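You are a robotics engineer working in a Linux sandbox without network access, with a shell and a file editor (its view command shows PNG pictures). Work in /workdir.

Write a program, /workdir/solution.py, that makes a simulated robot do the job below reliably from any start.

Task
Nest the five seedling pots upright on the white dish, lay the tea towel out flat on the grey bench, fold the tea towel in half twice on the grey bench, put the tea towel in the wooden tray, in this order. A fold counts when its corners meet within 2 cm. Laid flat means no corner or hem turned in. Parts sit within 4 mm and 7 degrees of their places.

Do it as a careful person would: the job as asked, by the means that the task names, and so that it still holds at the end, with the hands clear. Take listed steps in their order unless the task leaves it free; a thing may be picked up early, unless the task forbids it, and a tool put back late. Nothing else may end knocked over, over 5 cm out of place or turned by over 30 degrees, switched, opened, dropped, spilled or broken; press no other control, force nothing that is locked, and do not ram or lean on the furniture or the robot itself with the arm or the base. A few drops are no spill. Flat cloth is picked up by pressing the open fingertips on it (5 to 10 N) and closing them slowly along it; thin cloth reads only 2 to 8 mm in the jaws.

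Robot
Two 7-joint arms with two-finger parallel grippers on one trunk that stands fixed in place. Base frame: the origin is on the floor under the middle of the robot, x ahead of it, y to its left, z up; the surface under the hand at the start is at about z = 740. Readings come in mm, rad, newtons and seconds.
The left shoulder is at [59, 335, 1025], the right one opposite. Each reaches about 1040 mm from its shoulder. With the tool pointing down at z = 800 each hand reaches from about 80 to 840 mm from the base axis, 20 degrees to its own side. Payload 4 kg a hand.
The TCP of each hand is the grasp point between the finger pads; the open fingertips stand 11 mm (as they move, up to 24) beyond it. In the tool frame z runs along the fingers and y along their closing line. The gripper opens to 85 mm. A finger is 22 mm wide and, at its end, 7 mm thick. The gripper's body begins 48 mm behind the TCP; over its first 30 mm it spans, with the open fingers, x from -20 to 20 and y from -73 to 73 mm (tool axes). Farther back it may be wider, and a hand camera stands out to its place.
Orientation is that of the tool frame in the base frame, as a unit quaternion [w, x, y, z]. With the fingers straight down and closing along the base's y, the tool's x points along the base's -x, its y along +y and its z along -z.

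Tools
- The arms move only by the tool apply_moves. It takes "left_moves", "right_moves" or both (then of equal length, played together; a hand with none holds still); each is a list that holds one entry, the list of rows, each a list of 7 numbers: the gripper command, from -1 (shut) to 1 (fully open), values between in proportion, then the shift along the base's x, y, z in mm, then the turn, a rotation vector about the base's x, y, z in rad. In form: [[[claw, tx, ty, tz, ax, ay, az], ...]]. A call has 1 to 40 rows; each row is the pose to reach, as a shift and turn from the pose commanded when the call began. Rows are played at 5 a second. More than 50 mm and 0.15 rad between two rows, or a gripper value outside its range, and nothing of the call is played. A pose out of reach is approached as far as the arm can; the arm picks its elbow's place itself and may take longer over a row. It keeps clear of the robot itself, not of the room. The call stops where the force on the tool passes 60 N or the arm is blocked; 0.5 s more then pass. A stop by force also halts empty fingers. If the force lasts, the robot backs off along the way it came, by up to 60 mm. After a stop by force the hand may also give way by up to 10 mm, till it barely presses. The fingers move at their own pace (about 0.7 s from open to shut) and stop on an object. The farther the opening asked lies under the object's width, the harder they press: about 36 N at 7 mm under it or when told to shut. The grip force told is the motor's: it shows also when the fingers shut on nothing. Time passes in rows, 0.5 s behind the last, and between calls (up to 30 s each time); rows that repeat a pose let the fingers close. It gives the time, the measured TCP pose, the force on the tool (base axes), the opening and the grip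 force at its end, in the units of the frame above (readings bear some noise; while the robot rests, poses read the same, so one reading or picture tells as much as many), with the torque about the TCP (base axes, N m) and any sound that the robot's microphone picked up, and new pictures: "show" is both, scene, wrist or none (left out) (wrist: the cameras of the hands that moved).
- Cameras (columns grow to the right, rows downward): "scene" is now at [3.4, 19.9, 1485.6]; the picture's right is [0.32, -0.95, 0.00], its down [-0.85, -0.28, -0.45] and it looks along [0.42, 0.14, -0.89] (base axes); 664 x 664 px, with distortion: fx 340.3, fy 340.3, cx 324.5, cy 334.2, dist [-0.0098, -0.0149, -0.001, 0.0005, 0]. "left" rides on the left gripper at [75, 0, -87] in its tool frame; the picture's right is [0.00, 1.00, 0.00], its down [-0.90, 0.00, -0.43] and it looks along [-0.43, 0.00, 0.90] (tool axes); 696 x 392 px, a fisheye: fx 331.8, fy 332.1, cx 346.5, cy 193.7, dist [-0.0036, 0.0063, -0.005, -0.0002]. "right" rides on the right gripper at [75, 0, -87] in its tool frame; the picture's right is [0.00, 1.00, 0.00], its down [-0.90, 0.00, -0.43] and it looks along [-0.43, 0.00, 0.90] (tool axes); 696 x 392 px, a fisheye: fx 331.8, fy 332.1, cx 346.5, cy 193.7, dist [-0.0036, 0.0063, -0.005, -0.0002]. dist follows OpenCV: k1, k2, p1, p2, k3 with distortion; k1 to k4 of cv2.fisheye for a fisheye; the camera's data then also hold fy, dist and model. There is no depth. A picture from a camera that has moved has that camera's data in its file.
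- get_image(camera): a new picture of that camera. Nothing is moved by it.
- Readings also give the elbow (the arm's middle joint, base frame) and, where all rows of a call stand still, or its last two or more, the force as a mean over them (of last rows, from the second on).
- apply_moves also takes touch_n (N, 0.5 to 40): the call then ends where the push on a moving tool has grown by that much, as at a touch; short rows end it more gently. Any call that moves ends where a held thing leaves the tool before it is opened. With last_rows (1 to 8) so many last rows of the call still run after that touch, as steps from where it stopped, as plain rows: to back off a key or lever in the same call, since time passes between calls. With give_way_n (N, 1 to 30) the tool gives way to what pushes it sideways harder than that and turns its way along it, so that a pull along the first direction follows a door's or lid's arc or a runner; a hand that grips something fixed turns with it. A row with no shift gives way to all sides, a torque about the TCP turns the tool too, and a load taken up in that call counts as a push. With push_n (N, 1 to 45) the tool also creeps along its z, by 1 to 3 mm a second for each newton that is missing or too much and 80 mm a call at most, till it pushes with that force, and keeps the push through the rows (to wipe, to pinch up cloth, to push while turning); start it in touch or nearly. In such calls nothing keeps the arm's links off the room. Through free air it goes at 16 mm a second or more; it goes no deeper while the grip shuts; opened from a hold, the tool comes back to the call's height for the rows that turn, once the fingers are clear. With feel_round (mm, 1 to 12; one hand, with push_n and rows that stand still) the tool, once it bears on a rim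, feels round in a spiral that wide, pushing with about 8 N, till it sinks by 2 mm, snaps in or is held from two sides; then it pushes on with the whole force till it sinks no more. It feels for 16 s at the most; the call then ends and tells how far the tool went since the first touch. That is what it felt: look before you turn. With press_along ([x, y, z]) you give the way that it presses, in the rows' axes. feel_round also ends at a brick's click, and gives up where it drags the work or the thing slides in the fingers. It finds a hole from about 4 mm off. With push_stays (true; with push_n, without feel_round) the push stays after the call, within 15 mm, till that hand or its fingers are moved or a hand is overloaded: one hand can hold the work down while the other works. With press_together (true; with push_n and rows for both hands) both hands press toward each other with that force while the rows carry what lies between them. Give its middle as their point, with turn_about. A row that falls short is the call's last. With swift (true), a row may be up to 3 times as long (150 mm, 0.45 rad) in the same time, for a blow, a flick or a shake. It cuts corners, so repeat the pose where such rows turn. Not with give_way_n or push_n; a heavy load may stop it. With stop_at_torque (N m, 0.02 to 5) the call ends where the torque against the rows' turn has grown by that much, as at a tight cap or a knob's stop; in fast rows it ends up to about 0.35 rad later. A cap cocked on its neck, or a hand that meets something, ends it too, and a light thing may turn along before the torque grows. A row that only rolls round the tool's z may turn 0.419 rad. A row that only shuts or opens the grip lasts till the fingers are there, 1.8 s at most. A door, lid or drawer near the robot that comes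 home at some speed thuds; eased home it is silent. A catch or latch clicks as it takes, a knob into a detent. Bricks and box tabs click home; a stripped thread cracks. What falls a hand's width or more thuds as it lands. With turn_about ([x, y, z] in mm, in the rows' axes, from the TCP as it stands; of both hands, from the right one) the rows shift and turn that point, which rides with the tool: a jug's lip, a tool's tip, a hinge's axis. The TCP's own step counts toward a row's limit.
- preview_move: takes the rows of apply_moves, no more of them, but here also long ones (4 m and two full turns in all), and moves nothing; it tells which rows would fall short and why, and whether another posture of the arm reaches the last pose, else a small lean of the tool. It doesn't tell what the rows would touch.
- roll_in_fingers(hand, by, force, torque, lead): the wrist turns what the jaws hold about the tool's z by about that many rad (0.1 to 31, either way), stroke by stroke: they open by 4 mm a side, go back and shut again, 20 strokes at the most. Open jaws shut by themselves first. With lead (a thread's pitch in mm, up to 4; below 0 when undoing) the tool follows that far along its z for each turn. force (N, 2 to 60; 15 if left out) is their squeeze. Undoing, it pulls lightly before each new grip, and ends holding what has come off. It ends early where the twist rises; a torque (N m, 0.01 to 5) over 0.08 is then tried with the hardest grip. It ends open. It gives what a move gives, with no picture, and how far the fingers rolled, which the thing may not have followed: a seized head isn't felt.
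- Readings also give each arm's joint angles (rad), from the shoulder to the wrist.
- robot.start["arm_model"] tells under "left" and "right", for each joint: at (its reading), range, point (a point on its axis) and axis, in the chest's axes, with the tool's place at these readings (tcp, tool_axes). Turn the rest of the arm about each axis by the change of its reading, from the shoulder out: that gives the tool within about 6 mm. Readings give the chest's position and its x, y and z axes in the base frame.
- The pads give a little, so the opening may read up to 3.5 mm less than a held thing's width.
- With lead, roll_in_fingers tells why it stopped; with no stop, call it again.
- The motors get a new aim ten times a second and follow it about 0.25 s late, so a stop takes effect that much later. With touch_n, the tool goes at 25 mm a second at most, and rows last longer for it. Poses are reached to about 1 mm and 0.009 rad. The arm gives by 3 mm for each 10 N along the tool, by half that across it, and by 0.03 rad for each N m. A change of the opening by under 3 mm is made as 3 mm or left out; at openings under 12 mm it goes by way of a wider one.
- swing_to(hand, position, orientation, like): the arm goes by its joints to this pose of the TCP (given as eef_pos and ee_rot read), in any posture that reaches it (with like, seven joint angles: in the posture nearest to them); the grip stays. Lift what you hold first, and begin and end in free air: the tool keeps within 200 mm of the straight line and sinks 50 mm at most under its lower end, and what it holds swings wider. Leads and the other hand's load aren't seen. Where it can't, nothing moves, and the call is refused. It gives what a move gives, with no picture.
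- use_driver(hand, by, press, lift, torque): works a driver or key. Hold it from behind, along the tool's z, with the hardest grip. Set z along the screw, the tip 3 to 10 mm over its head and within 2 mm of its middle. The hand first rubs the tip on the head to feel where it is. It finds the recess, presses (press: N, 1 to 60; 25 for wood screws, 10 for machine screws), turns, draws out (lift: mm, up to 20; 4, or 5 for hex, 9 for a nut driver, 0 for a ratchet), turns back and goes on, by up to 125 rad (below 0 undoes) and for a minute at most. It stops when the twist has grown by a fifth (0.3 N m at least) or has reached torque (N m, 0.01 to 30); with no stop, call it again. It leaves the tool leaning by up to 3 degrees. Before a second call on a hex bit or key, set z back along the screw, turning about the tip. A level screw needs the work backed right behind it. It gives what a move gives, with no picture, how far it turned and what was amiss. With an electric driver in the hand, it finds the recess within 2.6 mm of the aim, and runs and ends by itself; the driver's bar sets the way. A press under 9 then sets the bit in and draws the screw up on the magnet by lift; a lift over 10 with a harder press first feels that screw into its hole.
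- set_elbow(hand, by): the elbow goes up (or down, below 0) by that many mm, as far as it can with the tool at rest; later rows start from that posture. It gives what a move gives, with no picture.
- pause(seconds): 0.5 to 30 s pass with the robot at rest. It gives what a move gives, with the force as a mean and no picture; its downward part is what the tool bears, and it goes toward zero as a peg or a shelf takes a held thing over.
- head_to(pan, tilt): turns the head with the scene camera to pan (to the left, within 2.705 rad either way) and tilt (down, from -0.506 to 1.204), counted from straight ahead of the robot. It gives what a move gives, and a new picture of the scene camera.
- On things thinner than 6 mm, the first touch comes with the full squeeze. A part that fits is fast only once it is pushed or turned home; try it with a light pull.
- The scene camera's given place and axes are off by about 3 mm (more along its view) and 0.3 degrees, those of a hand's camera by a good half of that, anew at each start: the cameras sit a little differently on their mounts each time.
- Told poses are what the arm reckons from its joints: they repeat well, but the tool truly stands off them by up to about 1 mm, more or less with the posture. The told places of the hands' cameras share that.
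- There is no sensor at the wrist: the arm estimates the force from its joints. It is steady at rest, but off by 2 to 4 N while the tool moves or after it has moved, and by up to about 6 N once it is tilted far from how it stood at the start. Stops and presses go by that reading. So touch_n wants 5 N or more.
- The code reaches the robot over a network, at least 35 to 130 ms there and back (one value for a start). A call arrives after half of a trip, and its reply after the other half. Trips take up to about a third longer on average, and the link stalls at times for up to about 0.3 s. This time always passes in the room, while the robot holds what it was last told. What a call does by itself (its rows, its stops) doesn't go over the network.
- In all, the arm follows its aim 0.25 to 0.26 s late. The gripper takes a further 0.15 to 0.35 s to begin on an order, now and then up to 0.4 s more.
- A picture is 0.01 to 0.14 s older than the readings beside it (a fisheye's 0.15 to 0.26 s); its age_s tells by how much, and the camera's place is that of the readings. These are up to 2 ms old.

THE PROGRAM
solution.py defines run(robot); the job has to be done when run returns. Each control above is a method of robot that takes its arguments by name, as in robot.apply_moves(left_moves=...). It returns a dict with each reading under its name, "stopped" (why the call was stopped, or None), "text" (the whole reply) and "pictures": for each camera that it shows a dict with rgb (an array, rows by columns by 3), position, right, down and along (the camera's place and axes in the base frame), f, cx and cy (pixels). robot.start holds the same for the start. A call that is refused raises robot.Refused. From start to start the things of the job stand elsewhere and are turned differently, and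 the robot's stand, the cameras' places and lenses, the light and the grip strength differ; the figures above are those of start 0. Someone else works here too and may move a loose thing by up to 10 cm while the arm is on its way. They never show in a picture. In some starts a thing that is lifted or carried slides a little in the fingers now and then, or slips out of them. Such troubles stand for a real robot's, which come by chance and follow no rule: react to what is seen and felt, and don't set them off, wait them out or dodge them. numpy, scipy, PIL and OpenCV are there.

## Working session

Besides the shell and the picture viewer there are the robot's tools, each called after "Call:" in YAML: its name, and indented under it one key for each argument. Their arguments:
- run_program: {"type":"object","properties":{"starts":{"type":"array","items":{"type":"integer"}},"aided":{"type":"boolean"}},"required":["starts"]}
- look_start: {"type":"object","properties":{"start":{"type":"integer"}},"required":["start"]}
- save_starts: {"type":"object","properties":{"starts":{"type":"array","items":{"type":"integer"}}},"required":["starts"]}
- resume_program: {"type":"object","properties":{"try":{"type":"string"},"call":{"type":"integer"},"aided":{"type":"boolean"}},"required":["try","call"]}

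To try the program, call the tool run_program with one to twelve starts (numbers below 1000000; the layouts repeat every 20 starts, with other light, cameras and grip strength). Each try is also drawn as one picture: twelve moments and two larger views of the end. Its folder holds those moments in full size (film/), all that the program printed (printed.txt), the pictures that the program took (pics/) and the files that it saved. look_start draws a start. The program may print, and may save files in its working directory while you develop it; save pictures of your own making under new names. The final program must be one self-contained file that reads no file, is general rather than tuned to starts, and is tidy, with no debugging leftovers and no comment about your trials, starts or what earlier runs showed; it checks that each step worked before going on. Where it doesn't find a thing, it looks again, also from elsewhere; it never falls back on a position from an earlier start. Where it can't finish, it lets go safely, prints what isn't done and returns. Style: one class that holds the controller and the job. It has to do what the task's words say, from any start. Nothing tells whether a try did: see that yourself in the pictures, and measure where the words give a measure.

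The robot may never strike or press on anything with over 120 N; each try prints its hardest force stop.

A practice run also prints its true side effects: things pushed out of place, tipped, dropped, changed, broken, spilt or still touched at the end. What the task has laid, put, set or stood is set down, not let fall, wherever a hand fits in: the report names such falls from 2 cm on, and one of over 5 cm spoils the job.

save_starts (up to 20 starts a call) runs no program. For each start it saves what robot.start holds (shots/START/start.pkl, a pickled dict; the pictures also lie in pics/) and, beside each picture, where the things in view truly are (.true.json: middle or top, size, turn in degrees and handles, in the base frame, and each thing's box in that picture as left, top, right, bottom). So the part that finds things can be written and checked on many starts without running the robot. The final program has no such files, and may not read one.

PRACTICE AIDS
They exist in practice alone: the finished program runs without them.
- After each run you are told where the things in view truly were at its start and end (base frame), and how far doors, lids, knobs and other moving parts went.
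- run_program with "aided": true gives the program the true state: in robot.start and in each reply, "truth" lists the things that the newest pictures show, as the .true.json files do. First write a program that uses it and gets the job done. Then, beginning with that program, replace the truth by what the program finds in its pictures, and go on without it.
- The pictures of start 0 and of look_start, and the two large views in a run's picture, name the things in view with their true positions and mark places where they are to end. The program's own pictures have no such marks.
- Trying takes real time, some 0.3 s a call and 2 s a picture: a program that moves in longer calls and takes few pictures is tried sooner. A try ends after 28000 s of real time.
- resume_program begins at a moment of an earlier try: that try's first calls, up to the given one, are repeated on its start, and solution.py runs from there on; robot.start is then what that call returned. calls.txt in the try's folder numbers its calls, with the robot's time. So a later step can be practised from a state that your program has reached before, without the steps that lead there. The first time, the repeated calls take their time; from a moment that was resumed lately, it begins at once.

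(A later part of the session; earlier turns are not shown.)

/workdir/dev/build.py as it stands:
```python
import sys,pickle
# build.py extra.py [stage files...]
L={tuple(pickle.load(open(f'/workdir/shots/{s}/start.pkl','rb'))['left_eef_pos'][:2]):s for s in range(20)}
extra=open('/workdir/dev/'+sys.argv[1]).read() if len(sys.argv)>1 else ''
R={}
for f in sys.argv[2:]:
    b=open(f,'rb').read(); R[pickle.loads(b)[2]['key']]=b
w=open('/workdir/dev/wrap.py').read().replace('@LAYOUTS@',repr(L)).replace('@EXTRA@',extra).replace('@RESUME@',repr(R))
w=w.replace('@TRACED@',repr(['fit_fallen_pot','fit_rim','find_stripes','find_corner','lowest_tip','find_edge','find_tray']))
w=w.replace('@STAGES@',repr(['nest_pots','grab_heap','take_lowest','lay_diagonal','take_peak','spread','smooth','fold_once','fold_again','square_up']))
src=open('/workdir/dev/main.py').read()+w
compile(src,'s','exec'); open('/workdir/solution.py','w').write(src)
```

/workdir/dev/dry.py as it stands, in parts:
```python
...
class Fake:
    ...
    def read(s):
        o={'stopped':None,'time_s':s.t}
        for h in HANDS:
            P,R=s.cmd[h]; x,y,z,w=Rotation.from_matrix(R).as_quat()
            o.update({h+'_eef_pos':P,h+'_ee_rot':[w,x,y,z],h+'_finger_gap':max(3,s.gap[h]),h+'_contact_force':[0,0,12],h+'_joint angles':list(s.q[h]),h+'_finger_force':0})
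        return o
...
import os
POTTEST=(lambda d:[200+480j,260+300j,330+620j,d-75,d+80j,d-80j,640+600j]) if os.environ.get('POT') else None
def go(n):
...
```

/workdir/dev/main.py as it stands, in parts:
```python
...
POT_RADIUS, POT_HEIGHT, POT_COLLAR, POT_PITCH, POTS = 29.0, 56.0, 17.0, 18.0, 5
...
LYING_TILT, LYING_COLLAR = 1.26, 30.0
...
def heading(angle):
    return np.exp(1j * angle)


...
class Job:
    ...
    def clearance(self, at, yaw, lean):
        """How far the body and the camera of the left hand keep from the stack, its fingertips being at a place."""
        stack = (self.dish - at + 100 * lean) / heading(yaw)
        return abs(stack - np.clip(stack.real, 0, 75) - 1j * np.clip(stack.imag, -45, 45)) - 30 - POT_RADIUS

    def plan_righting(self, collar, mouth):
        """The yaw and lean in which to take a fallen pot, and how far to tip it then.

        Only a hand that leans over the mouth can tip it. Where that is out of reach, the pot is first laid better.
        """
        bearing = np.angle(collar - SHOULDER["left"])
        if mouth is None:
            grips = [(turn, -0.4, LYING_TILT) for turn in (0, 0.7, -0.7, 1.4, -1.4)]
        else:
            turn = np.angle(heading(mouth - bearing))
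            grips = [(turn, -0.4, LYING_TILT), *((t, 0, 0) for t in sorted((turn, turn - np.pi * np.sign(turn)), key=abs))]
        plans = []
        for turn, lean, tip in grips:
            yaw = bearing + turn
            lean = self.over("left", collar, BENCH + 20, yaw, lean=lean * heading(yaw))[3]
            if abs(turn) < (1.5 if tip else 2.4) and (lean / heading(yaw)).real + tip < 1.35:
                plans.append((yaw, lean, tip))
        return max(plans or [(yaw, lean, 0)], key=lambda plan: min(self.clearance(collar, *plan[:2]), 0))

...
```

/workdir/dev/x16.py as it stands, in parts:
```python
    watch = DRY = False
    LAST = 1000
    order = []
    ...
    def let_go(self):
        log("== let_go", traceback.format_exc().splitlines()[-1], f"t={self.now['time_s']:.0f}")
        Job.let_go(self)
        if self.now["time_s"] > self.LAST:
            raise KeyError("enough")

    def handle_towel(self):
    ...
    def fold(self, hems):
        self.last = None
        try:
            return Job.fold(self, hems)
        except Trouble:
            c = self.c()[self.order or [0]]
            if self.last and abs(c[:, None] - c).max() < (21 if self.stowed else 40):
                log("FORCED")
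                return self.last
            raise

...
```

Call:
run_program:
  starts: [180,181,182,183,186,187,189,191,194,196]
  aided: true

```text
start 180: the program ran to its end; ended at 753 s after 390 calls; force stops 0; side effects: none; picture: runs/030_start180/film.png
truly, at the start (base frame, mm): white dish middle [507.0, 508.0, 746.0], turned -81.0 degrees; seedling pot middle [267.0, 610.0, 768.0], turned -66.0 degrees; seedling pot middle [284.0, 511.0, 768.0], turned -86.0 degrees; seedling pot middle [356.0, 599.0, 768.0], turned -85.0 degrees; seedling pot middle [401.0, 497.0, 768.0], turned -69.0 degrees; seedling pot middle [490.0, 595.0, 768.0], turned -90.0 degrees; tea towel middle [448.0, 157.0, 766.0], its own corners [[466.0, 305.0, 741.0], [388.0, 156.0, 743.0], [527.0, 67.0, 741.0], [435.0, 152.0, 816.0]], 20% lying open; grey bench top [580.0, 180.0, 740.0], turned 90.0 degrees; linen tray top [392.0, -193.0, 746.0], turned -81.0 degrees; wooden tray middle [392.0, -193.0, 755.0], turned -81.0 degrees
truly, at the end (base frame, mm): white dish middle [502.0, 508.0, 746.0], turned -81.0 degrees; seedling pot middle [501.0, 511.0, 826.0], turned -55.0 degrees; seedling pot middle [502.0, 511.0, 808.0], turned -68.0 degrees; seedling pot middle [502.0, 511.0, 790.0], turned -84.0 degrees; seedling pot middle [446.0, 496.0, 769.0], turned -72.0 degrees; seedling pot middle [503.0, 512.0, 772.0], turned -91.0 degrees; tea towel middle [448.0, 157.0, 766.0], its own corners [[466.0, 305.0, 741.0], [388.0, 156.0, 743.0], [527.0, 67.0, 741.0], [435.0, 152.0, 816.0]], 20% lying open; grey bench top [580.0, 180.0, 740.0], turned 90.0 degrees; linen tray top [392.0, -193.0, 746.0], turned -81.0 degrees
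Trying a pot again: the pot slipped out
Trying a pot again: the pot slipped out
Trying a pot again: a fallen pot was missed
Trying a pot again: a fallen pot was missed
Trying a pot again: a fallen pot was missed
Trying a pot again: a fallen pot was missed
Trying a pot again: a fallen pot was missed
Trying a pot again: a fallen pot was missed
Trying a pot again: a fallen pot was missed
Trying a pot again: a fallen pot was missed
Trying a pot again: a fallen pot was missed
Trying a pot again: a fallen pot was missed
Trying a pot again: a fallen pot was missed
Trying a pot again: a fallen pot was missed
Trying a pot again: a fallen pot was missed
Trying a pot again: a fallen pot was missed
Trying a pot again: a fallen pot was missed
Trying a pot again: a fallen pot was missed
Trying a pot again: a fallen pot was missed
Trying a pot again: a fallen pot was missed
Trying a pot again: a fallen pot was missed
Trying a pot again: a fallen pot was missed
Trying a pot again: a fallen pot was missed
Trying a pot again: a fallen pot was missed
Trying a pot again: a fallen pot was missed
Trying a pot again: a fallen pot was missed
self.nest_pots()
    ~~~~~~~~~~~~~~^^
  File "solution.py", line 1324, in g
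    return getattr(Job, name)(self, *a)
           ~~~~~~~~~~~~~~~~~~^^^^^^^^^^
  File "solution.py", line 673, in nest_pots
    raise Trouble("not all pots could be nested")
<run_path>.Trouble: not all pots could be nested

start 181: the program ran to its end; ended at 433 s after 252 calls; force stops 0; side effects: none; picture: runs/030_start181/film.png
truly, at the start (base frame, mm): white dish middle [506.0, 419.0, 746.0], turned -80.0 degrees; seedling pot middle [268.0, 535.0, 768.0], turned -103.0 degrees; seedling pot middle [279.0, 438.0, 768.0], turned -97.0 degrees; seedling pot middle [387.0, 573.0, 768.0], turned -80.0 degrees; seedling pot middle [391.0, 477.0, 768.0], turned -77.0 degrees; seedling pot middle [492.0, 543.0, 768.0], turned -118.0 degrees; tea towel middle [448.0, 107.0, 766.0], its own corners [[466.0, 255.0, 741.0], [388.0, 106.0, 743.0], [527.0, 17.0, 741.0], [435.0, 102.0, 816.0]], 20% lying open; grey bench top [580.0, 130.0, 740.0], turned 90.0 degrees; linen tray top [488.0, -188.0, 746.0], turned -71.0 degrees; wooden tray middle [488.0, -188.0, 755.0], turned -71.0 degrees; yellow t-shirt middle [808.0, 24.0, 772.0], its own corners (two of the hem, then the upper outer ends) [[729.0, 20.0, 741.0], [801.0, 28.0, 741.0], [857.0, -74.0, 741.0], [753.0, 101.0, 741.0]], the middle of its top edge [892.0, 2.0, 745.0], 20% lying open
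truly, at the end (base frame, mm): white dish middle [506.0, 419.0, 746.0], turned -81.0 degrees; seedling pot middle [507.0, 420.0, 844.0], turned -115.0 degrees; seedling pot middle [507.0, 419.0, 826.0], turned -101.0 degrees; seedling pot middle [507.0, 419.0, 808.0], turned -79.0 degrees; seedling pot middle [507.0, 419.0, 790.0], turned 79.0 degrees; seedling pot middle [507.0, 419.0, 772.0], turned -116.0 degrees; tea towel middle [448.0, 107.0, 766.0], its own corners [[466.0, 255.0, 741.0], [388.0, 106.0, 743.0], [527.0, 17.0, 741.0], [435.0, 102.0, 816.0]], 20% lying open; grey bench top [580.0, 130.0, 740.0], turned 90.0 degrees; linen tray top [488.0, -188.0, 746.0], turned -71.0 degrees
Trying a pot again: the pot slipped out
Trying a pot again: the pot slipped out
Trying a pot again: the pot slipped out

start 182: the program ran to its end; ended at 481 s after 264 calls; force stops 0; side effects: none; picture: runs/030_start182/film.png
truly, at the start (base frame, mm): white dish middle [516.0, 462.0, 746.0], turned -72.0 degrees; seedling pot middle [278.0, 589.0, 768.0], turned -87.0 degrees; seedling pot middle [291.0, 503.0, 768.0], turned -110.0 degrees; seedling pot middle [407.0, 607.0, 768.0], turned -84.0 degrees; seedling pot middle [382.0, 470.0, 768.0], turned -76.0 degrees; seedling pot middle [490.0, 595.0, 768.0], turned -90.0 degrees; tea towel middle [448.0, 157.0, 766.0], its own corners [[466.0, 305.0, 741.0], [388.0, 156.0, 743.0], [527.0, 67.0, 741.0], [435.0, 152.0, 816.0]], 20% lying open; grey bench top [580.0, 180.0, 740.0], turned 90.0 degrees; linen tray top [477.0, -170.0, 746.0], turned -72.0 degrees; wooden tray middle [477.0, -170.0, 755.0], turned -72.0 degrees
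truly, at the end (base frame, mm): white dish middle [517.0, 462.0, 746.0], turned -71.0 degrees; seedling pot middle [516.0, 462.0, 844.0], turned 156.0 degrees; seedling pot middle [517.0, 462.0, 808.0], turned -109.0 degrees; seedling pot middle [517.0, 462.0, 826.0], turned 75.0 degrees; seedling pot middle [518.0, 462.0, 790.0], turned -73.0 degrees; seedling pot middle [517.0, 462.0, 772.0], turned -172.0 degrees; tea towel middle [448.0, 157.0, 766.0], its own corners [[466.0, 305.0, 741.0], [388.0, 156.0, 743.0], [527.0, 67.0, 741.0], [435.0, 152.0, 816.0]], 20% lying open; grey bench top [580.0, 180.0, 740.0], turned 90.0 degrees; linen tray top [477.0, -170.0, 746.0], turned -72.0 degrees
Trying a pot again: the pot slipped out
Trying a pot again: the pot slipped out
Trying a pot again: the pot slipped out

start 183: the program ran to its end; ended at 432 s after 250 calls; force stops 0; side effects: none; picture: runs/030_start183/film.png
truly, at the start (base frame, mm): white dish middle [514.0, 488.0, 746.0], turned -100.0 degrees; seedling pot middle [300.0, 631.0, 768.0], turned -81.0 degrees; seedling pot middle [278.0, 513.0, 768.0], turned -97.0 degrees; seedling pot middle [401.0, 613.0, 768.0], turned -110.0 degrees; seedling pot middle [380.0, 501.0, 768.0], turned -79.0 degrees; seedling pot middle [483.0, 583.0, 768.0], turned -88.0 degrees; tea towel middle [448.0, 157.0, 766.0], its own corners [[466.0, 305.0, 741.0], [388.0, 157.0, 743.0], [527.0, 68.0, 741.0], [435.0, 153.0, 816.0]], 20% lying open; grey bench top [580.0, 180.0, 740.0], turned 90.0 degrees; linen tray top [470.0, -206.0, 746.0], turned -68.0 degrees; wooden tray middle [470.0, -206.0, 755.0], turned -68.0 degrees
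truly, at the end (base frame, mm): white dish middle [514.0, 488.0, 746.0], turned -100.0 degrees; seedling pot middle [514.0, 487.0, 844.0], turned -78.0 degrees; seedling pot middle [515.0, 487.0, 826.0], turned -101.0 degrees; seedling pot middle [515.0, 488.0, 808.0], turned -77.0 degrees; seedling pot middle [516.0, 487.0, 790.0], turned 80.0 degrees; seedling pot middle [516.0, 488.0, 772.0], turned -89.0 degrees; tea towel middle [448.0, 157.0, 766.0], its own corners [[466.0, 305.0, 741.0], [388.0, 157.0, 743.0], [527.0, 68.0, 741.0], [435.0, 153.0, 816.0]], 20% lying open; grey bench top [580.0, 180.0, 740.0], turned 90.0 degrees; linen tray top [470.0, -206.0, 746.0], turned -68.0 degrees
Trying a pot again: the pot slipped out
Trying a pot again: the pot slipped out
Trying a pot again: the pot slipped out

start 186: the program ran to its end; ended at 309 s after 165 calls; force stops 0; side effects: none; picture: runs/030_start186/film.png
truly, at the start (base frame, mm): white dish middle [504.0, 479.0, 746.0], turned -76.0 degrees; seedling pot middle [276.0, 593.0, 768.0], turned -97.0 degrees; seedling pot middle [276.0, 488.0, 768.0], turned -93.0 degrees; seedling pot middle [380.0, 594.0, 768.0], turned -93.0 degrees; seedling pot middle [404.0, 513.0, 768.0], turned -90.0 degrees; seedling pot middle [494.0, 600.0, 768.0], turned -94.0 degrees; tea towel middle [448.0, 157.0, 766.0], its own corners [[466.0, 305.0, 741.0], [388.0, 157.0, 743.0], [527.0, 68.0, 741.0], [435.0, 153.0, 816.0]], 20% lying open; grey bench top [580.0, 180.0, 740.0], turned 90.0 degrees; linen tray top [482.0, -148.0, 746.0], turned -79.0 degrees; wooden tray middle [482.0, -148.0, 755.0], turned -79.0 degrees
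truly, at the end (base frame, mm): white dish middle [506.0, 479.0, 746.0], turned -76.0 degrees; seedling pot middle [504.0, 479.0, 844.0], turned -114.0 degrees; seedling pot middle [505.0, 479.0, 826.0], turned -93.0 degrees; seedling pot middle [505.0, 480.0, 790.0], turned -96.0 degrees; seedling pot middle [504.0, 480.0, 772.0], turned -93.0 degrees; seedling pot middle [505.0, 479.0, 808.0], turned 90.0 degrees; tea towel middle [448.0, 157.0, 766.0], its own corners [[466.0, 305.0, 741.0], [388.0, 157.0, 743.0], [527.0, 68.0, 741.0], [435.0, 153.0, 816.0]], 20% lying open; grey bench top [580.0, 180.0, 740.0], turned 90.0 degrees; linen tray top [482.0, -148.0, 746.0], turned -79.0 degrees
Trying a pot again: the pot slipped out
Trying a pot again: the pot slipped out
Trying a pot again: the pot slipped out

start 187: the program ran to its end; ended at 357 s after 200 calls; force stops 0; side effects: none; picture: runs/030_start187/film.png
truly, at the start (base frame, mm): white dish middle [509.0, 482.0, 746.0], turned -85.0 degrees; seedling pot middle [257.0, 577.0, 768.0], turned -90.0 degrees; seedling pot middle [290.0, 500.0, 768.0], turned -90.0 degrees; seedling pot middle [374.0, 605.0, 768.0], turned -96.0 degrees; seedling pot middle [413.0, 481.0, 768.0], turned -95.0 degrees; seedling pot middle [491.0, 579.0, 768.0], turned -89.0 degrees; tea towel middle [448.0, 157.0, 766.0], its own corners [[466.0, 305.0, 741.0], [388.0, 157.0, 743.0], [527.0, 68.0, 741.0], [435.0, 153.0, 816.0]], 20% lying open; grey bench top [580.0, 180.0, 740.0], turned 90.0 degrees; linen tray top [382.0, -178.0, 746.0], turned -98.0 degrees; wooden tray middle [382.0, -178.0, 755.0], turned -98.0 degrees
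truly, at the end (base frame, mm): white dish middle [509.0, 481.0, 746.0], turned -85.0 degrees; seedling pot middle [509.0, 482.0, 844.0], turned -134.0 degrees; seedling pot middle [510.0, 481.0, 826.0], turned -89.0 degrees; seedling pot middle [511.0, 481.0, 808.0], turned -107.0 degrees; seedling pot middle [511.0, 481.0, 790.0], turned 145.0 degrees; seedling pot middle [512.0, 480.0, 772.0], turned -89.0 degrees; tea towel middle [448.0, 157.0, 766.0], its own corners [[466.0, 305.0, 741.0], [388.0, 157.0, 743.0], [527.0, 68.0, 741.0], [435.0, 153.0, 816.0]], 20% lying open; grey bench top [580.0, 180.0, 740.0], turned 90.0 degrees; linen tray top [382.0, -178.0, 746.0], turned -98.0 degrees
Trying a pot again: a pot does not show clearly
Trying a pot again: the pot slipped out
Trying a pot again: the pot slipped out
Trying a pot again: a pot does not show clearly
Trying a pot again: the pot slipped out
Trying a pot again: a fallen pot was missed
Trying a pot again: a fallen pot was missed

start 189: the program ran to its end; ended at 272 s after 145 calls; force stops 0; side effects: none; picture: runs/030_start189/film.png
truly, at the start (base frame, mm): white dish middle [508.0, 472.0, 746.0], turned -96.0 degrees; seedling pot middle [272.0, 582.0, 768.0], turned -109.0 degrees; seedling pot middle [290.0, 500.0, 768.0], turned -90.0 degrees; seedling pot middle [376.0, 601.0, 768.0], turned -86.0 degrees; seedling pot middle [377.0, 475.0, 768.0], turned -80.0 degrees; seedling pot middle [480.0, 599.0, 768.0], turned -95.0 degrees; tea towel middle [448.0, 157.0, 766.0], its own corners [[466.0, 305.0, 741.0], [388.0, 157.0, 743.0], [527.0, 68.0, 741.0], [435.0, 153.0, 816.0]], 20% lying open; grey bench top [580.0, 180.0, 740.0], turned 90.0 degrees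; linen tray top [414.0, -227.0, 746.0], turned -103.0 degrees; wooden tray middle [414.0, -227.0, 755.0], turned -103.0 degrees
truly, at the end (base frame, mm): white dish middle [508.0, 472.0, 746.0], turned -96.0 degrees; seedling pot middle [509.0, 472.0, 826.0], turned -108.0 degrees; seedling pot middle [508.0, 473.0, 808.0], turned -90.0 degrees; seedling pot middle [508.0, 472.0, 844.0], turned -58.0 degrees; seedling pot middle [508.0, 473.0, 790.0], turned -134.0 degrees; seedling pot middle [509.0, 472.0, 772.0], turned -94.0 degrees; tea towel middle [448.0, 157.0, 766.0], its own corners [[466.0, 305.0, 741.0], [388.0, 157.0, 743.0], [527.0, 68.0, 741.0], [435.0, 153.0, 816.0]], 20% lying open; grey bench top [580.0, 180.0, 740.0], turned 90.0 degrees; linen tray top [414.0, -227.0, 746.0], turned -103.0 degrees; wooden tray middle [414.0, -227.0, 755.0], turned -103.0 degrees
Trying a pot again: the pot slipped out
Trying a pot again: the pot slipped out
Trying a pot again: the pot slipped out

start 191: the program ran to its end; ended at 419 s after 242 calls; force stops 0; side effects: none; picture: runs/030_start191/film.png
truly, at the start (base frame, mm): white dish middle [511.0, 464.0, 746.0], turned -113.0 degrees; seedling pot middle [294.0, 610.0, 768.0], turned -65.0 degrees; seedling pot middle [287.0, 516.0, 768.0], turned -103.0 degrees; seedling pot middle [413.0, 623.0, 768.0], turned -96.0 degrees; seedling pot middle [381.0, 491.0, 768.0], turned -104.0 degrees; seedling pot middle [490.0, 595.0, 768.0], turned -90.0 degrees; tea towel middle [448.0, 157.0, 766.0], its own corners [[466.0, 305.0, 741.0], [388.0, 157.0, 743.0], [527.0, 68.0, 741.0], [435.0, 153.0, 816.0]], 20% lying open; grey bench top [580.0, 180.0, 740.0],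 turned 90.0 degrees; linen tray top [454.0, -157.0, 746.0], turned -114.0 degrees; wooden tray middle [454.0, -157.0, 755.0], turned -114.0 degrees
truly, at the end (base frame, mm): white dish middle [511.0, 464.0, 746.0], turned -113.0 degrees; seedling pot middle [512.0, 464.0, 844.0], turned 137.0 degrees; seedling pot middle [512.0, 465.0, 826.0], turned -103.0 degrees; seedling pot middle [513.0, 465.0, 808.0], turned 31.0 degrees; seedling pot middle [512.0, 464.0, 772.0], turned -119.0 degrees; seedling pot middle [512.0, 465.0, 790.0], turned -95.0 degrees; tea towel middle [448.0, 157.0, 766.0], its own corners [[466.0, 305.0, 741.0], [388.0, 157.0, 743.0], [527.0, 68.0, 741.0], [435.0, 153.0, 816.0]], 20% lying open; grey bench top [580.0, 180.0, 740.0], turned 90.0 degrees; linen tray top [454.0, -157.0, 746.0], turned -114.0 degrees
Trying a pot again: the pot slipped out
Trying a pot again: the pot slipped out
Trying a pot again: the pot slipped out

start 194: the program ran to its end; ended at 258 s after 144 calls; force stops 0; side effects: none; picture: runs/030_start194/film.png
truly, at the start (base frame, mm): white dish middle [504.0, 430.0, 746.0], turned -94.0 degrees; seedling pot middle [267.0, 541.0, 768.0], turned -120.0 degrees; seedling pot middle [291.0, 450.0, 768.0], turned -83.0 degrees; seedling pot middle [394.0, 567.0, 768.0], turned -93.0 degrees; seedling pot middle [405.0, 480.0, 768.0], turned -63.0 degrees; seedling pot middle [490.0, 545.0, 768.0], turned -90.0 degrees; tea towel middle [448.0, 107.0, 766.0], its own corners [[466.0, 255.0, 741.0], [388.0, 107.0, 743.0], [527.0, 18.0, 741.0], [435.0, 103.0, 816.0]], 20% lying open; grey bench top [580.0, 130.0, 740.0], turned 90.0 degrees; linen tray top [415.0, -196.0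, 746.0], turned -116.0 degrees; wooden tray middle [415.0, -196.0, 755.0], turned -116.0 degrees
truly, at the end (base frame, mm): white dish middle [504.0, 430.0, 746.0], turned -94.0 degrees; seedling pot middle [505.0, 429.0, 844.0], turned 22.0 degrees; seedling pot middle [504.0, 429.0, 826.0], turned -84.0 degrees; seedling pot middle [505.0, 430.0, 808.0], turned 120.0 degrees; seedling pot middle [505.0, 429.0, 772.0], turned -62.0 degrees; seedling pot middle [505.0, 429.0, 790.0], turned -81.0 degrees; tea towel middle [448.0, 107.0, 766.0], its own corners [[466.0, 255.0, 741.0], [388.0, 107.0, 743.0], [527.0, 18.0, 741.0], [435.0, 103.0, 816.0]], 20% lying open; grey bench top [580.0, 130.0, 740.0], turned 90.0 degrees; linen tray top [415.0, -196.0, 746.0], turned -116.0 degrees
Trying a pot again: the pot slipped out
Trying a pot again: the pot slipped out
Trying a pot again: the pot slipped out

start 196: the program ran to its end; ended at 444 s after 251 calls; force stops 0; side effects: none; picture: runs/030_start196/film.png
truly, at the start (base frame, mm): white dish middle [509.0, 450.0, 746.0], turned -51.0 degrees; seedling pot middle [289.0, 593.0, 768.0], turned -80.0 degrees; seedling pot middle [292.0, 488.0, 768.0], turned -95.0 degrees; seedling pot middle [384.0, 603.0, 768.0], turned -100.0 degrees; seedling pot middle [380.0, 471.0, 768.0], turned -125.0 degrees; seedling pot middle [488.0, 588.0, 768.0], turned -102.0 degrees; tea towel middle [448.0, 157.0, 766.0], its own corners [[466.0, 305.0, 741.0], [388.0, 157.0, 743.0], [527.0, 68.0, 741.0], [435.0, 153.0, 816.0]], 20% lying open; grey bench top [580.0, 180.0, 740.0], turned 90.0 degrees; linen tray top [480.0, -169.0, 746.0], turned -113.0 degrees; wooden tray middle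 [480.0, -169.0, 755.0], turned -113.0 degrees
truly, at the end (base frame, mm): white dish middle [509.0, 449.0, 746.0], turned -50.0 degrees; seedling pot middle [508.0, 450.0, 844.0], turned 96.0 degrees; seedling pot middle [509.0, 450.0, 826.0], turned -96.0 degrees; seedling pot middle [510.0, 450.0, 808.0], turned 167.0 degrees; seedling pot middle [509.0, 450.0, 772.0], turned -124.0 degrees; seedling pot middle [509.0, 451.0, 790.0], turned 176.0 degrees; tea towel middle [448.0, 157.0, 766.0], its own corners [[466.0, 305.0, 741.0], [388.0, 157.0, 743.0], [527.0, 68.0, 741.0], [435.0, 153.0, 816.0]], 20% lying open; grey bench top [580.0, 180.0, 740.0], turned 90.0 degrees; linen tray top [480.0, -169.0, 746.0], turned -113.0 degrees
Trying a pot again: the pot slipped out
Trying a pot again: the pot slipped out
Trying a pot again: the pot slipped out
```

```bash
cd /workdir; for n in 181 182 183 196; do echo "#### $n"; grep -E "^STACK|UNSTACK|DROPPED" runs/030_start$n/log.txt | cut -c1-170 | head -24; done; echo; grep -E -A6 "== right_pot" runs/030_start180/log.txt | tail -16 | cut -c1-200; grep -B8 "fit_rim" runs/030_start187/log.txt | sed -n 1,40p | cut -c1-150
```

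```text
#### 181
STACK 0 seen-old -12.8+9.9j /10 seat 506.3+419.7j dish 506.3+419.7j
DROPPED 442.5+454.4j
STACK 1 seen-old 75.5-44.5j /10 seat 506.3+419.7j dish 513.9+415.2j
STACK 1 seen-old -3.7+0.0j /10 seat 506.3+419.7j dish 513.9+415.2j
DROPPED 435.6+465.3j
STACK 2 seen-old 14.2-2.0j /10 seat 506.3+419.7j dish 513.9+415.2j
STACK 2 seen-old 11.1+0.5j /10 seat 506.3+419.7j dish 513.9+415.2j
STACK 3 seen-old 7.2+2.4j /10 seat 506.3+419.7j dish 513.9+415.2j
DROPPED 364.4+474.6j
STACK 4 seen-old 3.6+3.6j /10 seat 506.3+419.7j dish 513.9+415.2j
STACK 4 seen-old -2.2+34.5j /10 seat 506.3+419.7j dish 513.9+415.2j
STACK 5 seen-old 10.5+25.2j /10 seat 506.3+419.7j dish 513.9+415.2j
== UNSTACK [([514, 417, 844], 0), ([514, 417, 826], 0), ([514, 418, 808], 0), ([515, 419, 790], 0), ([514, 419, 772], 0)]
STACK 0 seen-old -3.0+0.8j /10 seat 506.3+419.7j dish 506.3+419.7j
STACK 1 seen-old 0.5-1.1j /10 seat 506.3+419.7j dish 506.3+419.7j
STACK 2 seen-old 2.9+2.3j /10 seat 506.3+419.7j dish 506.3+419.7j
STACK 3 seen-old -0.5-2.3j /10 seat 506.3+419.7j dish 506.3+419.7j
STACK 4 seen-old -1.4-0.1j /10 seat 506.3+419.7j dish 506.3+419.7j
STACK 5 seen-old 4.6+9.2j /10 seat 506.3+419.7j dish 506.3+419.7j
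#### 182
STACK 0 seen-old -2.7+2.2j /10 seat 516.3+462.0j dish 516.3+462.0j
DROPPED 481.2+556.4j
STACK 1 seen-old 12.1+0.0j /10 seat 516.3+462.0j dish 516.3+462.0j
STACK 1 seen-old 87.9-47.5j /10 seat 516.3+462.0j dish 525.1+457.2j
DROPPED 446.7+512.6j
STACK 2 seen-old 0.1-4.7j /10 seat 516.3+462.0j dish 525.1+457.2j
STACK 2 seen-old 1.0-1.7j /10 seat 516.3+462.0j dish 525.1+457.2j
STACK 3 seen-old -5.0-1.1j /10 seat 516.3+462.0j dish 525.1+457.2j
DROPPED 422.8+489.7j
STACK 4 seen-old 9.1-0.1j /10 seat 516.3+462.0j dish 525.1+457.2j
STACK 4 seen-old 8.3+0.3j /10 seat 516.3+462.0j dish 525.1+457.2j
STACK 5 seen-old 4.0+5.3j /10 seat 516.3+462.0j dish 525.1+457.2j
== UNSTACK [([525, 458, 844], 0), ([525, 457, 808], 0), ([526, 457, 826], 0), ([525, 457, 772], 0), ([525, 457, 790], 0)]
STACK 0 seen-old <-37.3 /10 seat 516.6+461.9j dish 516.6+461.9j
STACK 1 seen-old 4.7+2.3j /10 seat 516.6+461.9j dish 516.6+461.9j
STACK 2 seen-old 10.7-8.5j /10 seat 516.6+461.9j dish 516.6+461.9j
STACK 3 seen-old 8.7-4.1j /10 seat 516.6+461.9j dish 516.6+461.9j
STACK 4 seen-old 0.1+3.2j /10 seat 516.6+461.9j dish 516.6+461.9j
STACK 5 seen-old -4.5+2.2j /10 seat 516.6+461.9j dish 516.6+461.9j
#### 183
STACK 0 seen-old -6.8-4.2j /10 seat 513.2+487.8j dish 513.2+487.8j
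DROPPED 402.7+496.9j
STACK 1 seen-old 18.6-18.8j /10 seat 513.2+487.8j dish 513.2+487.8j
STACK 1 seen-old 20.9-17.1j /10 seat 513.2+487.8j dish 513.2+487.8j
DROPPED 410.6+587.5j
STACK 2 seen-old -3.2-4.8j /10 seat 513.2+487.8j dish 513.2+487.8j
STACK 2 seen-old 46.7-4.4j /10 seat 513.2+487.8j dish 517.9+487.3j
STACK 3 seen-old -4.0-13.3j /10 seat 513.2+487.8j dish 517.9+487.3j
DROPPED 408.9+534.6j
STACK 4 seen-old -1.6+2.5j /10 seat 513.2+487.8j dish 517.9+487.3j
STACK 4 seen-old -6.7-0.1j /10 seat 513.2+487.8j dish 517.9+487.3j
STACK 5 seen-old 10.2+7.2j /10 seat 513.2+487.8j dish 517.9+487.3j
== UNSTACK [([520, 487, 844], 0), ([519, 487, 826], 0), ([519, 486, 808], 0), ([519, 487, 790], 0), ([518, 487, 772], 0)]
STACK 0 seen-old 2.7+0.4j /10 seat 513.4+487.8j dish 513.4+487.8j
STACK 1 seen-old 15.3+0.1j /10 seat 513.4+487.8j dish 513.4+487.8j
STACK 2 seen-old 7.4-6.1j /10 seat 513.4+487.8j dish 513.4+487.8j
STACK 3 seen-old 6.5+0.7j /10 seat 513.4+487.8j dish 513.4+487.8j
STACK 4 seen-old -1.3+1.9j /10 seat 513.4+487.8j dish 513.4+487.8j
STACK 5 seen-old 0.6-2.3j /10 seat 513.4+487.8j dish 513.4+487.8j
#### 196
STACK 0 seen-old 2.6+0.4j /10 seat 508.7+450.7j dish 508.7+450.7j
DROPPED 472.3+526.6j
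STACK 1 seen-old 12.4-10.4j /10 seat 508.7+450.7j dish 508.7+450.7j
STACK 1 seen-old 11.5-6.0j /10 seat 508.7+450.7j dish 508.7+450.7j
DROPPED 436.3+488.3j
STACK 2 seen-old 4.2+14.2j /10 seat 508.7+450.7j dish 508.7+450.7j
STACK 2 seen-old -74.1-76.3j /10 seat 508.7+450.7j dish 501.3+443.1j
STACK 3 seen-old -2.2+9.1j /10 seat 508.7+450.7j dish 501.3+443.1j
DROPPED 294.4+588.2j
STACK 4 seen-old 4.1+15.9j /10 seat 508.7+450.7j dish 501.3+443.1j
STACK 4 seen-old 1.2+11.8j /10 seat 508.7+450.7j dish 501.3+443.1j
STACK 5 seen-old 12.2+11.0j /10 seat 508.7+450.7j dish 501.3+443.1j
== UNSTACK [([502, 443, 844], 0), ([502, 443, 826], 0), ([501, 443, 808], 0), ([501, 442, 772], 0), ([501, 442, 790], 0)]
STACK 0 seen-old <114.5 /10 seat 508.5+450.3j dish 508.5+450.3j
STACK 1 seen-old 4.1+5.9j /10 seat 508.5+450.3j dish 508.5+450.3j
STACK 2 seen-old 0.2+3.7j /10 seat 508.5+450.3j dish 508.5+450.3j
STACK 3 seen-old 8.7+18.2j /10 seat 508.5+450.3j dish 508.5+450.3j
STACK 4 seen-old 0.6+4.0j /10 seat 508.5+450.3j dish 508.5+450.3j
STACK 5 seen-old -3.7+9.1j /10 seat 508.5+450.3j dish 508.5+450.3j

--
== right_pot 466.0+501.9j 0.22 plan (0.22, <-167.3, 1.26) [([501, 512, 826], 0), ([502, 512, 808], 0), ([503, 513, 790], 0), ([447, 497, 769], 56), ([504, 513, 772], 0)]
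720s/949 right_pot_756 | l 483.6+505.4j z811.3 F[-0.7,1.2,0.3] gap 77.2 gf 0 J[-0.6,0.9,-0.5,1.3,0.4,1.4,-0.1] 
722s/953 right_pot_757 | l 474.8+504.3j z791.9 F[0.1,1.5,0.8] gap 77.5 gf 1 J[-0.6,0.9,-0.5,1.3,0.4,1.4,-0.2] STOP stopped in row 8 (left hand): the force on the tool changed by as much as was asked; 
724s/959 right_pot_758 | l 476.5+503.8j z794.8 F[0.1,2.2,5.6] gap 71.2 gf 33 J[-0.6,0.9,-0.5,1.3,0.4,1.4,-0.1] 
725s/962 right_pot_760 | l 476.4+503.6j z794.9 F[-1.2,1.6,-1.9] gap 78.8 gf 0 J[-0.6,0.9,-0.5,1.3,0.4,1.4,-0.1] 
RIGHTING FAILED a fallen pot was missed
730s/966 survey_stack_646 | l 502.2+567.1j z918.2 F[1.4,-0.8,0.1] gap 84.8 gf 0 J[-1.0,0.8,-1.0,1.4,0.7,1.3,1.5] 
--
== right_pot 465.5+502.0j 0.25 plan (0.25, <-165.7, 1.26) [([501, 510, 826], 0), ([502, 511, 808], 0), ([503, 511, 790], 0), ([446, 497, 769], 56), ([503, 512, 772], 0)]
747s/987 right_pot_756 | l 482.7+506.4j z811.4 F[0.6,0.7,-1.0] gap 78.0 gf 0 J[-0.6,0.9,-0.5,1.3,0.4,1.4,-0.1] 
749s/990 right_pot_757 | l 474.0+504.3j z792.0 F[0.7,0.1,2.0] gap 78.0 gf 1 J[-0.6,0.9,-0.4,1.3,0.4,1.4,-0.2] STOP stopped in row 7 (left hand): the force on the tool changed by as much as was asked; 
751s/996 right_pot_758 | l 475.8+504.8j z795.3 F[1.4,0.8,7.9] gap 71.2 gf 34 J[-0.6,0.9,-0.4,1.3,0.4,1.4,-0.2] 
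753s/1000 right_pot_760 | l 475.8+504.8j z795.6 F[0.1,0.4,0.2] gap 78.5 gf 0 J[-0.6,0.9,-0.4,1.3,0.4,1.4,-0.2] 
RIGHTING FAILED a fallen pot was missed
Traceback (most recent call last):
7s/6 park_560 | l 450.2+560.2j z999.9 F[-1.7,-0.2,1.2] gap 85.1 gf 0 J[-0.8,0.4,-0.4,1.5,0.2,1.3,1.6] | r 449.8-560.4j z999.8 F[-0.1,-1.2,0.3] gap 85.
== nest_pots() after call 1
    s001_locate_dish_597_scene [[466, 305, 741], [388, 157, 743], [527, 68, 741], [435, 153, 816]] open 0.2
10s/13 locate_dish_600 | l 447.6+531.1j z1050.3 F[-1.0,0.0,0.7] gap 85.1 gf 0 J[-0.8,0.3,-0.5,1.4,0.2,1.4,1.9] 
    s002_locate_dish_600_left [[466, 305, 741], [388, 157, 743], [527, 68, 741], [435, 153, 816]] open 0.2
      find_edge -> 181.0
12s/19 locate_dish_609 | l 506.5+530.4j z849.7 F[-1.0,0.2,1.0] gap 85.1 gf 0 J[-0.7,0.6,-0.4,1.6,0.3,1.0,1.8] 
    s003_locate_dish_610_left [[466, 305, 741], [388, 157, 743], [527, 68, 741], [435, 153, 816]] open 0.2
      fit_rim -> (509.6+482.4j, 751.3, 1.00)
18s/24 locate_dish_609 | l 507.9+431.9j z850.2 F[-2.2,-0.1,0.1] gap 85.1 gf 0 J[0.1,0.6,0.4,1.7,-0.3,0.9,-1.1] 
    s004_locate_dish_610_left [[466, 305, 741], [388, 157, 743], [527, 68, 741], [435, 153, 816]] open 0.2
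      fit_rim -> (506.7+480.1j, 752.0, 1.00)
24s/31 nest_pots_665 | l 438.1+480.8j z1050.1 F[-0.7,-1.2,1.0] gap 85.1 gf 0 J[-0.5,0.2,-0.1,1.5,0.0,1.4,1.9] 
    s005_nest_pots_665_left
28s/40 take_pot_696 | l 413.8+478.2j z830.4 F[-0.9,0.4,1.1] gap 74.4 gf 0 J[-0.3,0.4,0.2,2.0,-0.1,0.7,0.5] 
    s006_take_pot_697_left
      fit_rim -> (374.6+523.3j, 779.2, 0.18)
32s/45 survey_fallen_721 | l 414.0+478.3j z826.2 F[0.5,1.0,1.7] gap 74.4 gf 0 J[-0.7,0.5,-0.4,2.0,0.3,0.7,2.1] 
    s007_survey_fallen_723_left [[466, 305, 741], [388, 157, 743], [527, 68, 741], [435, 153, 816]] open 0.2
    s008_locate_dish_597_scene [[466, 305, 741], [388, 157, 743], [527, 68, 741], [435, 153, 816]] open 0.2
36s/55 locate_dish_600 | l 400.1+537.3j z1050.9 F[-0.7,-0.2,0.9] gap 85.1 gf 0 J[-0.8,0.2,-0.3,1.5,0.1,1.4,2.0] 
    s009_locate_dish_600_left [[466, 305, 741], [388, 157, 743], [527, 68, 741], [435, 153, 816]] open 0.2
      find_edge -> 181.0
39s/59 locate_dish_609 | l 507.6+530.3j z849.1 F[-0.8,0.1,1.1] gap 85.1 gf 0 J[-0.6,0.6,-0.3,1.6,0.2,0.9,1.8] 
    s010_locate_dish_610_left [[466, 305, 741], [388, 157, 743], [527, 68, 741], [435, 153, 816]] open 0.2
      fit_rim -> (509.5+482.0j, 751.3, 1.00)
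44s/65 locate_dish_609 | l 509.0+430.9j z850.2 F[-1.1,-1.7,2.4] gap 85.1 gf 0 J[0.1,0.6,0.5,1.7,-0.3,0.9,-1.0] 
    s011_locate_dish_610_left [[466, 305, 741], [388, 157, 743], [527, 68, 741], [435, 153, 816]] open 0.2
      fit_rim -> (506.7+480.4j, 751.3, 1.00)
51s/72 nest_pots_665 | l 371.0+542.3j z1050.2 F[0.3,-1.4,0.7] gap 85.1 gf 0 J[-0.5,0.2,0.1,1.6,-0.0,1.4,2.2] 
    s012_nest_pots_665_left
54s/77 take_pot_696 | l 490.5+574.0j z831.2 F[-1.3,-0.3,1.2] gap 73.9 gf 0 J[-0.3,0.6,0.3,1.6,-0.2,0.9,1.2] 
    s013_take_pot_697_left
      fit_rim -> (489.0+579.8j, 791.8, 1.00)
54s/80 take_pot_707 | l 488.6+578.1j z804.2 F[-2.5,-0.9,0.2] gap 73.9 gf 0 J[-0.4,0.7,0.3,1.6,-0.2,0.8,1.2] 
56s/82 take_pot_708 | l 488.6+578.8j z778.3 F[-0.2,-0.9,1.6] gap 73.9 gf 0 J[-0.4,0.7,0.2,1.7,-0.2,0.8,1.3] 
58s/87 take_pot_710 | l 488.5+578.8j z778.3 F[-0.4,-1.1,0.4] gap 57.3 gf 21 J[-0.4,0.7,0.2,1.7,-0.2,0.8,1.3] 
== set_pot 0 [([257, 577, 768], 0), ([290, 500, 768], 0), ([374, 605, 768], 0), ([349, 542, 768], 0), ([491, 579, 768], 0)]
60s/90 set_pot_779 | l 460.6+507.9j z849.5 F[-0.2,-0.2,0.0] gap 57.3 gf 21 J[-0.2,0.5,0.3,1.8,-0.2,0.8,1.1] 
    s014_set_pot_783_left
```

```bash
cd /workdir; cat > /tmp/edit5.py <<'E'
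s=open('/workdir/dev/main.py').read()
def rep(a,b):
    global s
    assert s.count(a)==1,(s.count(a),a)
    s=s.replace(a,b)
rep('''        return abs(stack - np.clip(stack.real, 0, 75) - 1j * np.clip(stack.imag, -45, 45)) - 30 - POT_RADIUS''',
'''        camera = 75 if (lean / heading(yaw)).real < 0.5 else 0
        return abs(stack - np.clip(stack.real, 0, camera) - 1j * np.clip(stack.imag, -45, 45)) - 30 - POT_RADIUS''')
rep('''            grips = [(turn, -0.4, LYING_TILT), *((t, 0, 0) for t in sorted((turn, turn - np.pi * np.sign(turn)), key=abs))]
''','''            turns = sorted((turn, turn - np.pi * np.sign(turn)), key=abs)
            grips = [(turn, -0.4, LYING_TILT), *((t, lean * np.cos(t - turn), 0) for lean in (0, 0.6) for t in turns)]
''')
open('/workdir/dev/main.py','w').write(s)
s=open('/workdir/dev/x16.py').read()
rep("LAST = 1000","LAST = 1750")
rep("(21 if self.stowed else 40)","21")
rep('''            raise KeyError("enough")
''','''            self.LAST = 1e9
            raise KeyError("enough")
''')
open('/workdir/dev/x16.py','w').write(s)
E
python /tmp/edit5.py; sed -i 's/d-75,d+80j,d-80j,640+600j/d-40,d+40,d-75,d+80j,d-80j,640+600j/' dev/dry.py; POT=1 python dev/dry.py 0 | grep -E "\{|reach|TWI|Err|lean -?0.6"; python dev/dry.py x16.py 1 | grep -v " -[0-9]"; python dev/build.py x16.py; cp dev/main.py dev/main_v15.py; cat dev/seq.sh
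```

```text
(467+508j) None yaw 1.8 lean -0.40 tip 1.3  {('right_pot', 758, 'stack'): np.float64(1.74), ('right_pot', 759, 'stack'): np.float64(11.12), ('right_pot', 760, 'stack'): np.float64(11.14), ('right_pot', 768, 'stack'): np.float64(11.17)} 
(467+508j) 0.0 yaw 0.0 lean 0.60 tip 0.0  {('right_pot', 759, 'stack'): np.float64(12.53), ('right_pot', 760, 'stack'): np.float64(12.57), ('right_pot', 768, 'stack'): np.float64(12.47)} 
(467+508j) 1.0 yaw 1.0 lean 0.60 tip 0.0  {('right_pot', 759, 'stack'): np.float64(11.58), ('right_pot', 760, 'stack'): np.float64(11.58), ('right_pot', 768, 'stack'): np.float64(11.58)} 
(467+508j) 2.1 yaw -1.0 lean -0.60 tip 0.0  {('right_pot', 758, 'stack'): np.float64(14.02), ('right_pot', 759, 'stack'): np.float64(16.31), ('right_pot', 760, 'stack'): np.float64(16.06), ('right_pot', 768, 'stack'): np.float64(10.82)} 
(467+508j) 3.1 yaw -0.0 lean -0.60 tip 0.0  {('right_pot', 758, 'stack'): np.float64(38.83), ('right_pot', 759, 'stack'): np.float64(38.85), ('right_pot', 760, 'stack'): np.float64(38.27), ('right_pot', 768, 'stack'): np.float64(14.22)} 
(467+508j) 4.2 yaw 1.0 lean -0.60 tip 0.0  {('right_pot', 758, 'stack'): np.float64(14.02), ('right_pot', 759, 'stack'): np.float64(16.31), ('right_pot', 760, 'stack'): np.float64(16.05), ('right_pot', 768, 'stack'): np.float64(10.82)} 
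(467+508j) 5.2 yaw -1.0 lean 0.60 tip 0.0  {('right_pot', 759, 'stack'): np.float64(11.63), ('right_pot', 760, 'stack'): np.float64(11.66), ('right_pot', 768, 'stack'): np.float64(11.59)} 
(547+508j) None yaw 0.3 lean -0.40 tip 1.3  {('right_pot', 759, 'stack'): np.float64(12.01), ('right_pot', 760, 'stack'): np.float64(12.01), ('right_pot', 768, 'stack'): np.float64(12.04)} 
(547+508j) 0.0 yaw 0.0 lean -0.40 tip 1.3  {('right_pot', 759, 'stack'): np.float64(12.04), ('right_pot', 760, 'stack'): np.float64(12.03), ('right_pot', 768, 'stack'): np.float64(12.11)} 
(547+508j) 1.0 yaw 1.0 lean -0.40 tip 1.3  {('right_pot', 759, 'stack'): np.float64(11.46), ('right_pot', 760, 'stack'): np.float64(11.45), ('right_pot', 768, 'stack'): np.float64(11.51)} 
(547+508j) 2.1 yaw -1.0 lean -0.60 tip 0.0  {('right_pot', 759, 'stack'): np.float64(11.74), ('right_pot', 760, 'stack'): np.float64(11.71), ('right_pot', 768, 'stack'): np.float64(11.62)} 
(547+508j) 3.1 yaw -0.0 lean -0.60 tip 0.0  {('right_pot', 759, 'stack'): np.float64(12.56), ('right_pot', 760, 'stack'): np.float64(12.57), ('right_pot', 768, 'stack'): np.float64(12.51)} 
(547+508j) 4.2 yaw 1.0 lean -0.60 tip 0.0  {('right_pot', 759, 'stack'): np.float64(11.71), ('right_pot', 760, 'stack'): np.float64(11.7), ('right_pot', 768, 'stack'): np.float64(11.63)} 
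(547+508j) 5.2 yaw -1.0 lean -0.40 tip 1.3  {('right_pot', 759, 'stack'): np.float64(11.44), ('right_pot', 760, 'stack'): np.float64(11.43), ('right_pot', 768, 'stack'): np.float64(11.51)} 
(432+508j) 1.0 yaw 1.0 lean 0.60 tip 0.0   
(432+508j) 4.2 yaw 1.0 lean -0.60 tip 0.0   
(432+508j) 5.2 yaw -1.0 lean 0.60 tip 0.0   
(507+588j) 0.0 yaw 0.0 lean 0.60 tip 0.0   
(507+588j) 3.1 yaw 0.0 lean -0.60 tip 0.0   
(507+428j) 0.0 yaw 0.0 lean 0.60 tip 0.0   
(507+428j) 3.1 yaw 0.0 lean -0.60 tip 0.0   
1 time 362
for d in "$@"; do echo "${d#runs/}: $(grep -E '^==' $d/log.txt | sed -E 's/== //; s/ after call.*//; s/take_lowest\((.).*/T\1/; s/lay_diagonal\(([0-9]+)[^,]*(, (.))?.*/D\1\3/; s/take_peak.*//; s/grab_heap.*/G/; s/spread.*/S/; s/smooth.*//; s/find_hems.*//; s/pinch_hem.*/H/; s/let_go.*Trouble:(.*)/[\1]/; s/let_go.*/[]/; s/fold_once.*/F1/; s/fold_again.*/F2/; s/stow.*/ST/; s/survey.*//; s/nest_pots.*/N/' | tr '\n' ' ' | tr -s ' ')"; done
```

```bash
cd /workdir; for r in 026 027 028; do for d in runs/${r}_*; do grep -hE "^(FLAT1|RES1|RES2|RES3|SHUT2)" $d/log.txt | grep -A4 "^FLAT1 seen -\?[0-9]" | grep -v "^--" | sed -E 's/^FLAT1 seen ([^ ]*) true ([^ ]*).*/\nF \2/; s/top \(.*\)//; s/ T err.*//; s/ z \([^)]*\)//' | tr '\n' ' ' | sed 's/ F /\nF /g' | grep RES | sed "s/^/${d#runs/0} /; s/_start/_/" | cut -c1-330; done; done | grep -v "^$"
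```

```text
28_161 F -3.68 RES1 False (<0.0, 2.0-1.0j)  pass SHUT2 12.5 3.9 RES2 spread 98.8 (-56.0+45.0j, -8.0-17.0j, 15.0-24.0j) z [746 743 741 741] B fringe 9.0+0.5j w 175.0 out True no 
28_161 F -5.97 RES1 True (8.0-5.0j, 2.0-3.0j)  pass SHUT2 4.4 3.9 RES2 spread 16.6 (-0.0+9.0j, -12.0+12.0j, -2.0+9.0j) z [746 745 742 741] W fringe 0.0+7.0j w 162.0 out True MEET RES3 spread 15.3 (-3.0+15.0j, -6.0+1.0j, 3.0+2.0j) z [754 751 749 747] W fringe 0.0+12.0j w 156.0 out True MEET 
28_168 F -3.07 RES1 False (2.0+2.0j, 2.0+1.0j)  pass SHUT2 4.0 5.2 RES2 spread 21.2 (-3.0-2.0j, -18.0+5.0j, -21.0+1.0j) z [751 744 743 741] B fringe <89.9 w 165.0 out True MEET RES3 spread 28.2 (-3.0-0.0j, -24.0+15.0j, -22.0+14.0j) z [756 749 748 747] B fringe 0.0+9.0j w 153.0 out True MEET 
28_168 F -0.32 RES1 True (2.0+3.0j, 1.0+2.0j)  pass SHUT2 4.5 5.2 RES2 spread 14.8 (-2.0+7.0j, 2.0+6.0j, 3.0-7.0j) z [753 747 747 742] W fringe 0.0+8.0j w 171.0 out True MEET RES3 spread 22.0 (-6.0+21.0j, 2.0+19.0j, 9.0+14.0j) z [762 754 753 750] W fringe 0.0+21.0j w 152.0 out True no 
28_171 F -1.39 RES1 False (-1.0+5.0j, <180.0)  pass SHUT2 7.2 6.1 RES2 spread 21.2 (-3.0+3.0j, -3.0+16.0j, -5.0-5.0j) z [750 748 741 741] B fringe 0.0+12.0j w 166.0 out True MEET RES3 spread 20.6 (<-180.0, -6.0+17.0j, -3.0-3.0j) z [756 754 747 747] B fringe 0.0+13.0j w 162.0 out True MEET 
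28_171 F -8.50 RES1 False (0.0-6.0j, 4.0-7.0j)  pass SHUT2 6.5 4.0 RES2 spread 36.7 (-14.0+27.0j, -1.0+1.0j, 2.0-6.0j) z [747 741 745 741] B fringe 1.0+22.0j w 167.0 out True no 
28_171 F -1.07 RES1 False (4.0+2.0j, 3.0+3.0j)  pass SHUT2 14.1 3.6 RES2 spread 24.0 (-8.0-2.0j, -14.0+19.0j, -2.0-1.0j) z [748 746 741 742] B fringe 0.0+16.0j w 168.0 out True no 
28_176 F -12.8 RES1 True (2.0-6.0j, 2.0-6.0j)  pass SHUT2 3.6 4.8 RES2 spread 27.2 (6.0+8.0j, -5.0+10.0j, 10.0-13.0j) z [746 743 741 748] W fringe 0.0+11.0j w 168.0 out True MEET 
28_176 F -7.96 RES1 False (2.0-6.0j, -1.0-4.0j)  pass SHUT2 4.8 4.0 RES2 spread 7.21 (4.0+5.0j, -1.0+7.0j, 5.0+2.0j) z [759 749 746 741] B fringe 0.0+5.0j w 163.0 out True MEET RES3 spread 15.7 (1.0+9.0j, 5.0-4.0j, 6.0+11.0j) z [765 759 753 747] B fringe 0.0+7.0j w 156.0 out True MEET 
28_178 F -11.8 RES1 True (-5.0-13.0j, 3.0-16.0j)  pass SHUT2 4.3 6.9 RES2 spread 28.3 (-9.0+24.0j, 4.0+22.0j, -2.0+28.0j) z [753 750 748 741] W fringe 3.0+25.0j w 154.0 out True no RES3 spread 56.6 (-14.0+31.0j, -4.0+34.0j, -12.0+55.0j) z [759 755 755 756] W shape 
28_179 F -8.28 RES1 True (0.0-5.0j, -1.0-5.0j)  pass SHUT2 6.4 6.0 RES2 spread 40.5 (5.0+5.0j, 2.0+40.0j, 7.0+32.0j) z [751 747 744 741] W shape FLAT1 seen a corner of the towel does not show true -28.4 (610.0+336.0j, 364.0+6.0j, 727.0+121.0j, 342.0+334.0j) [741 743 741 743] 
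```

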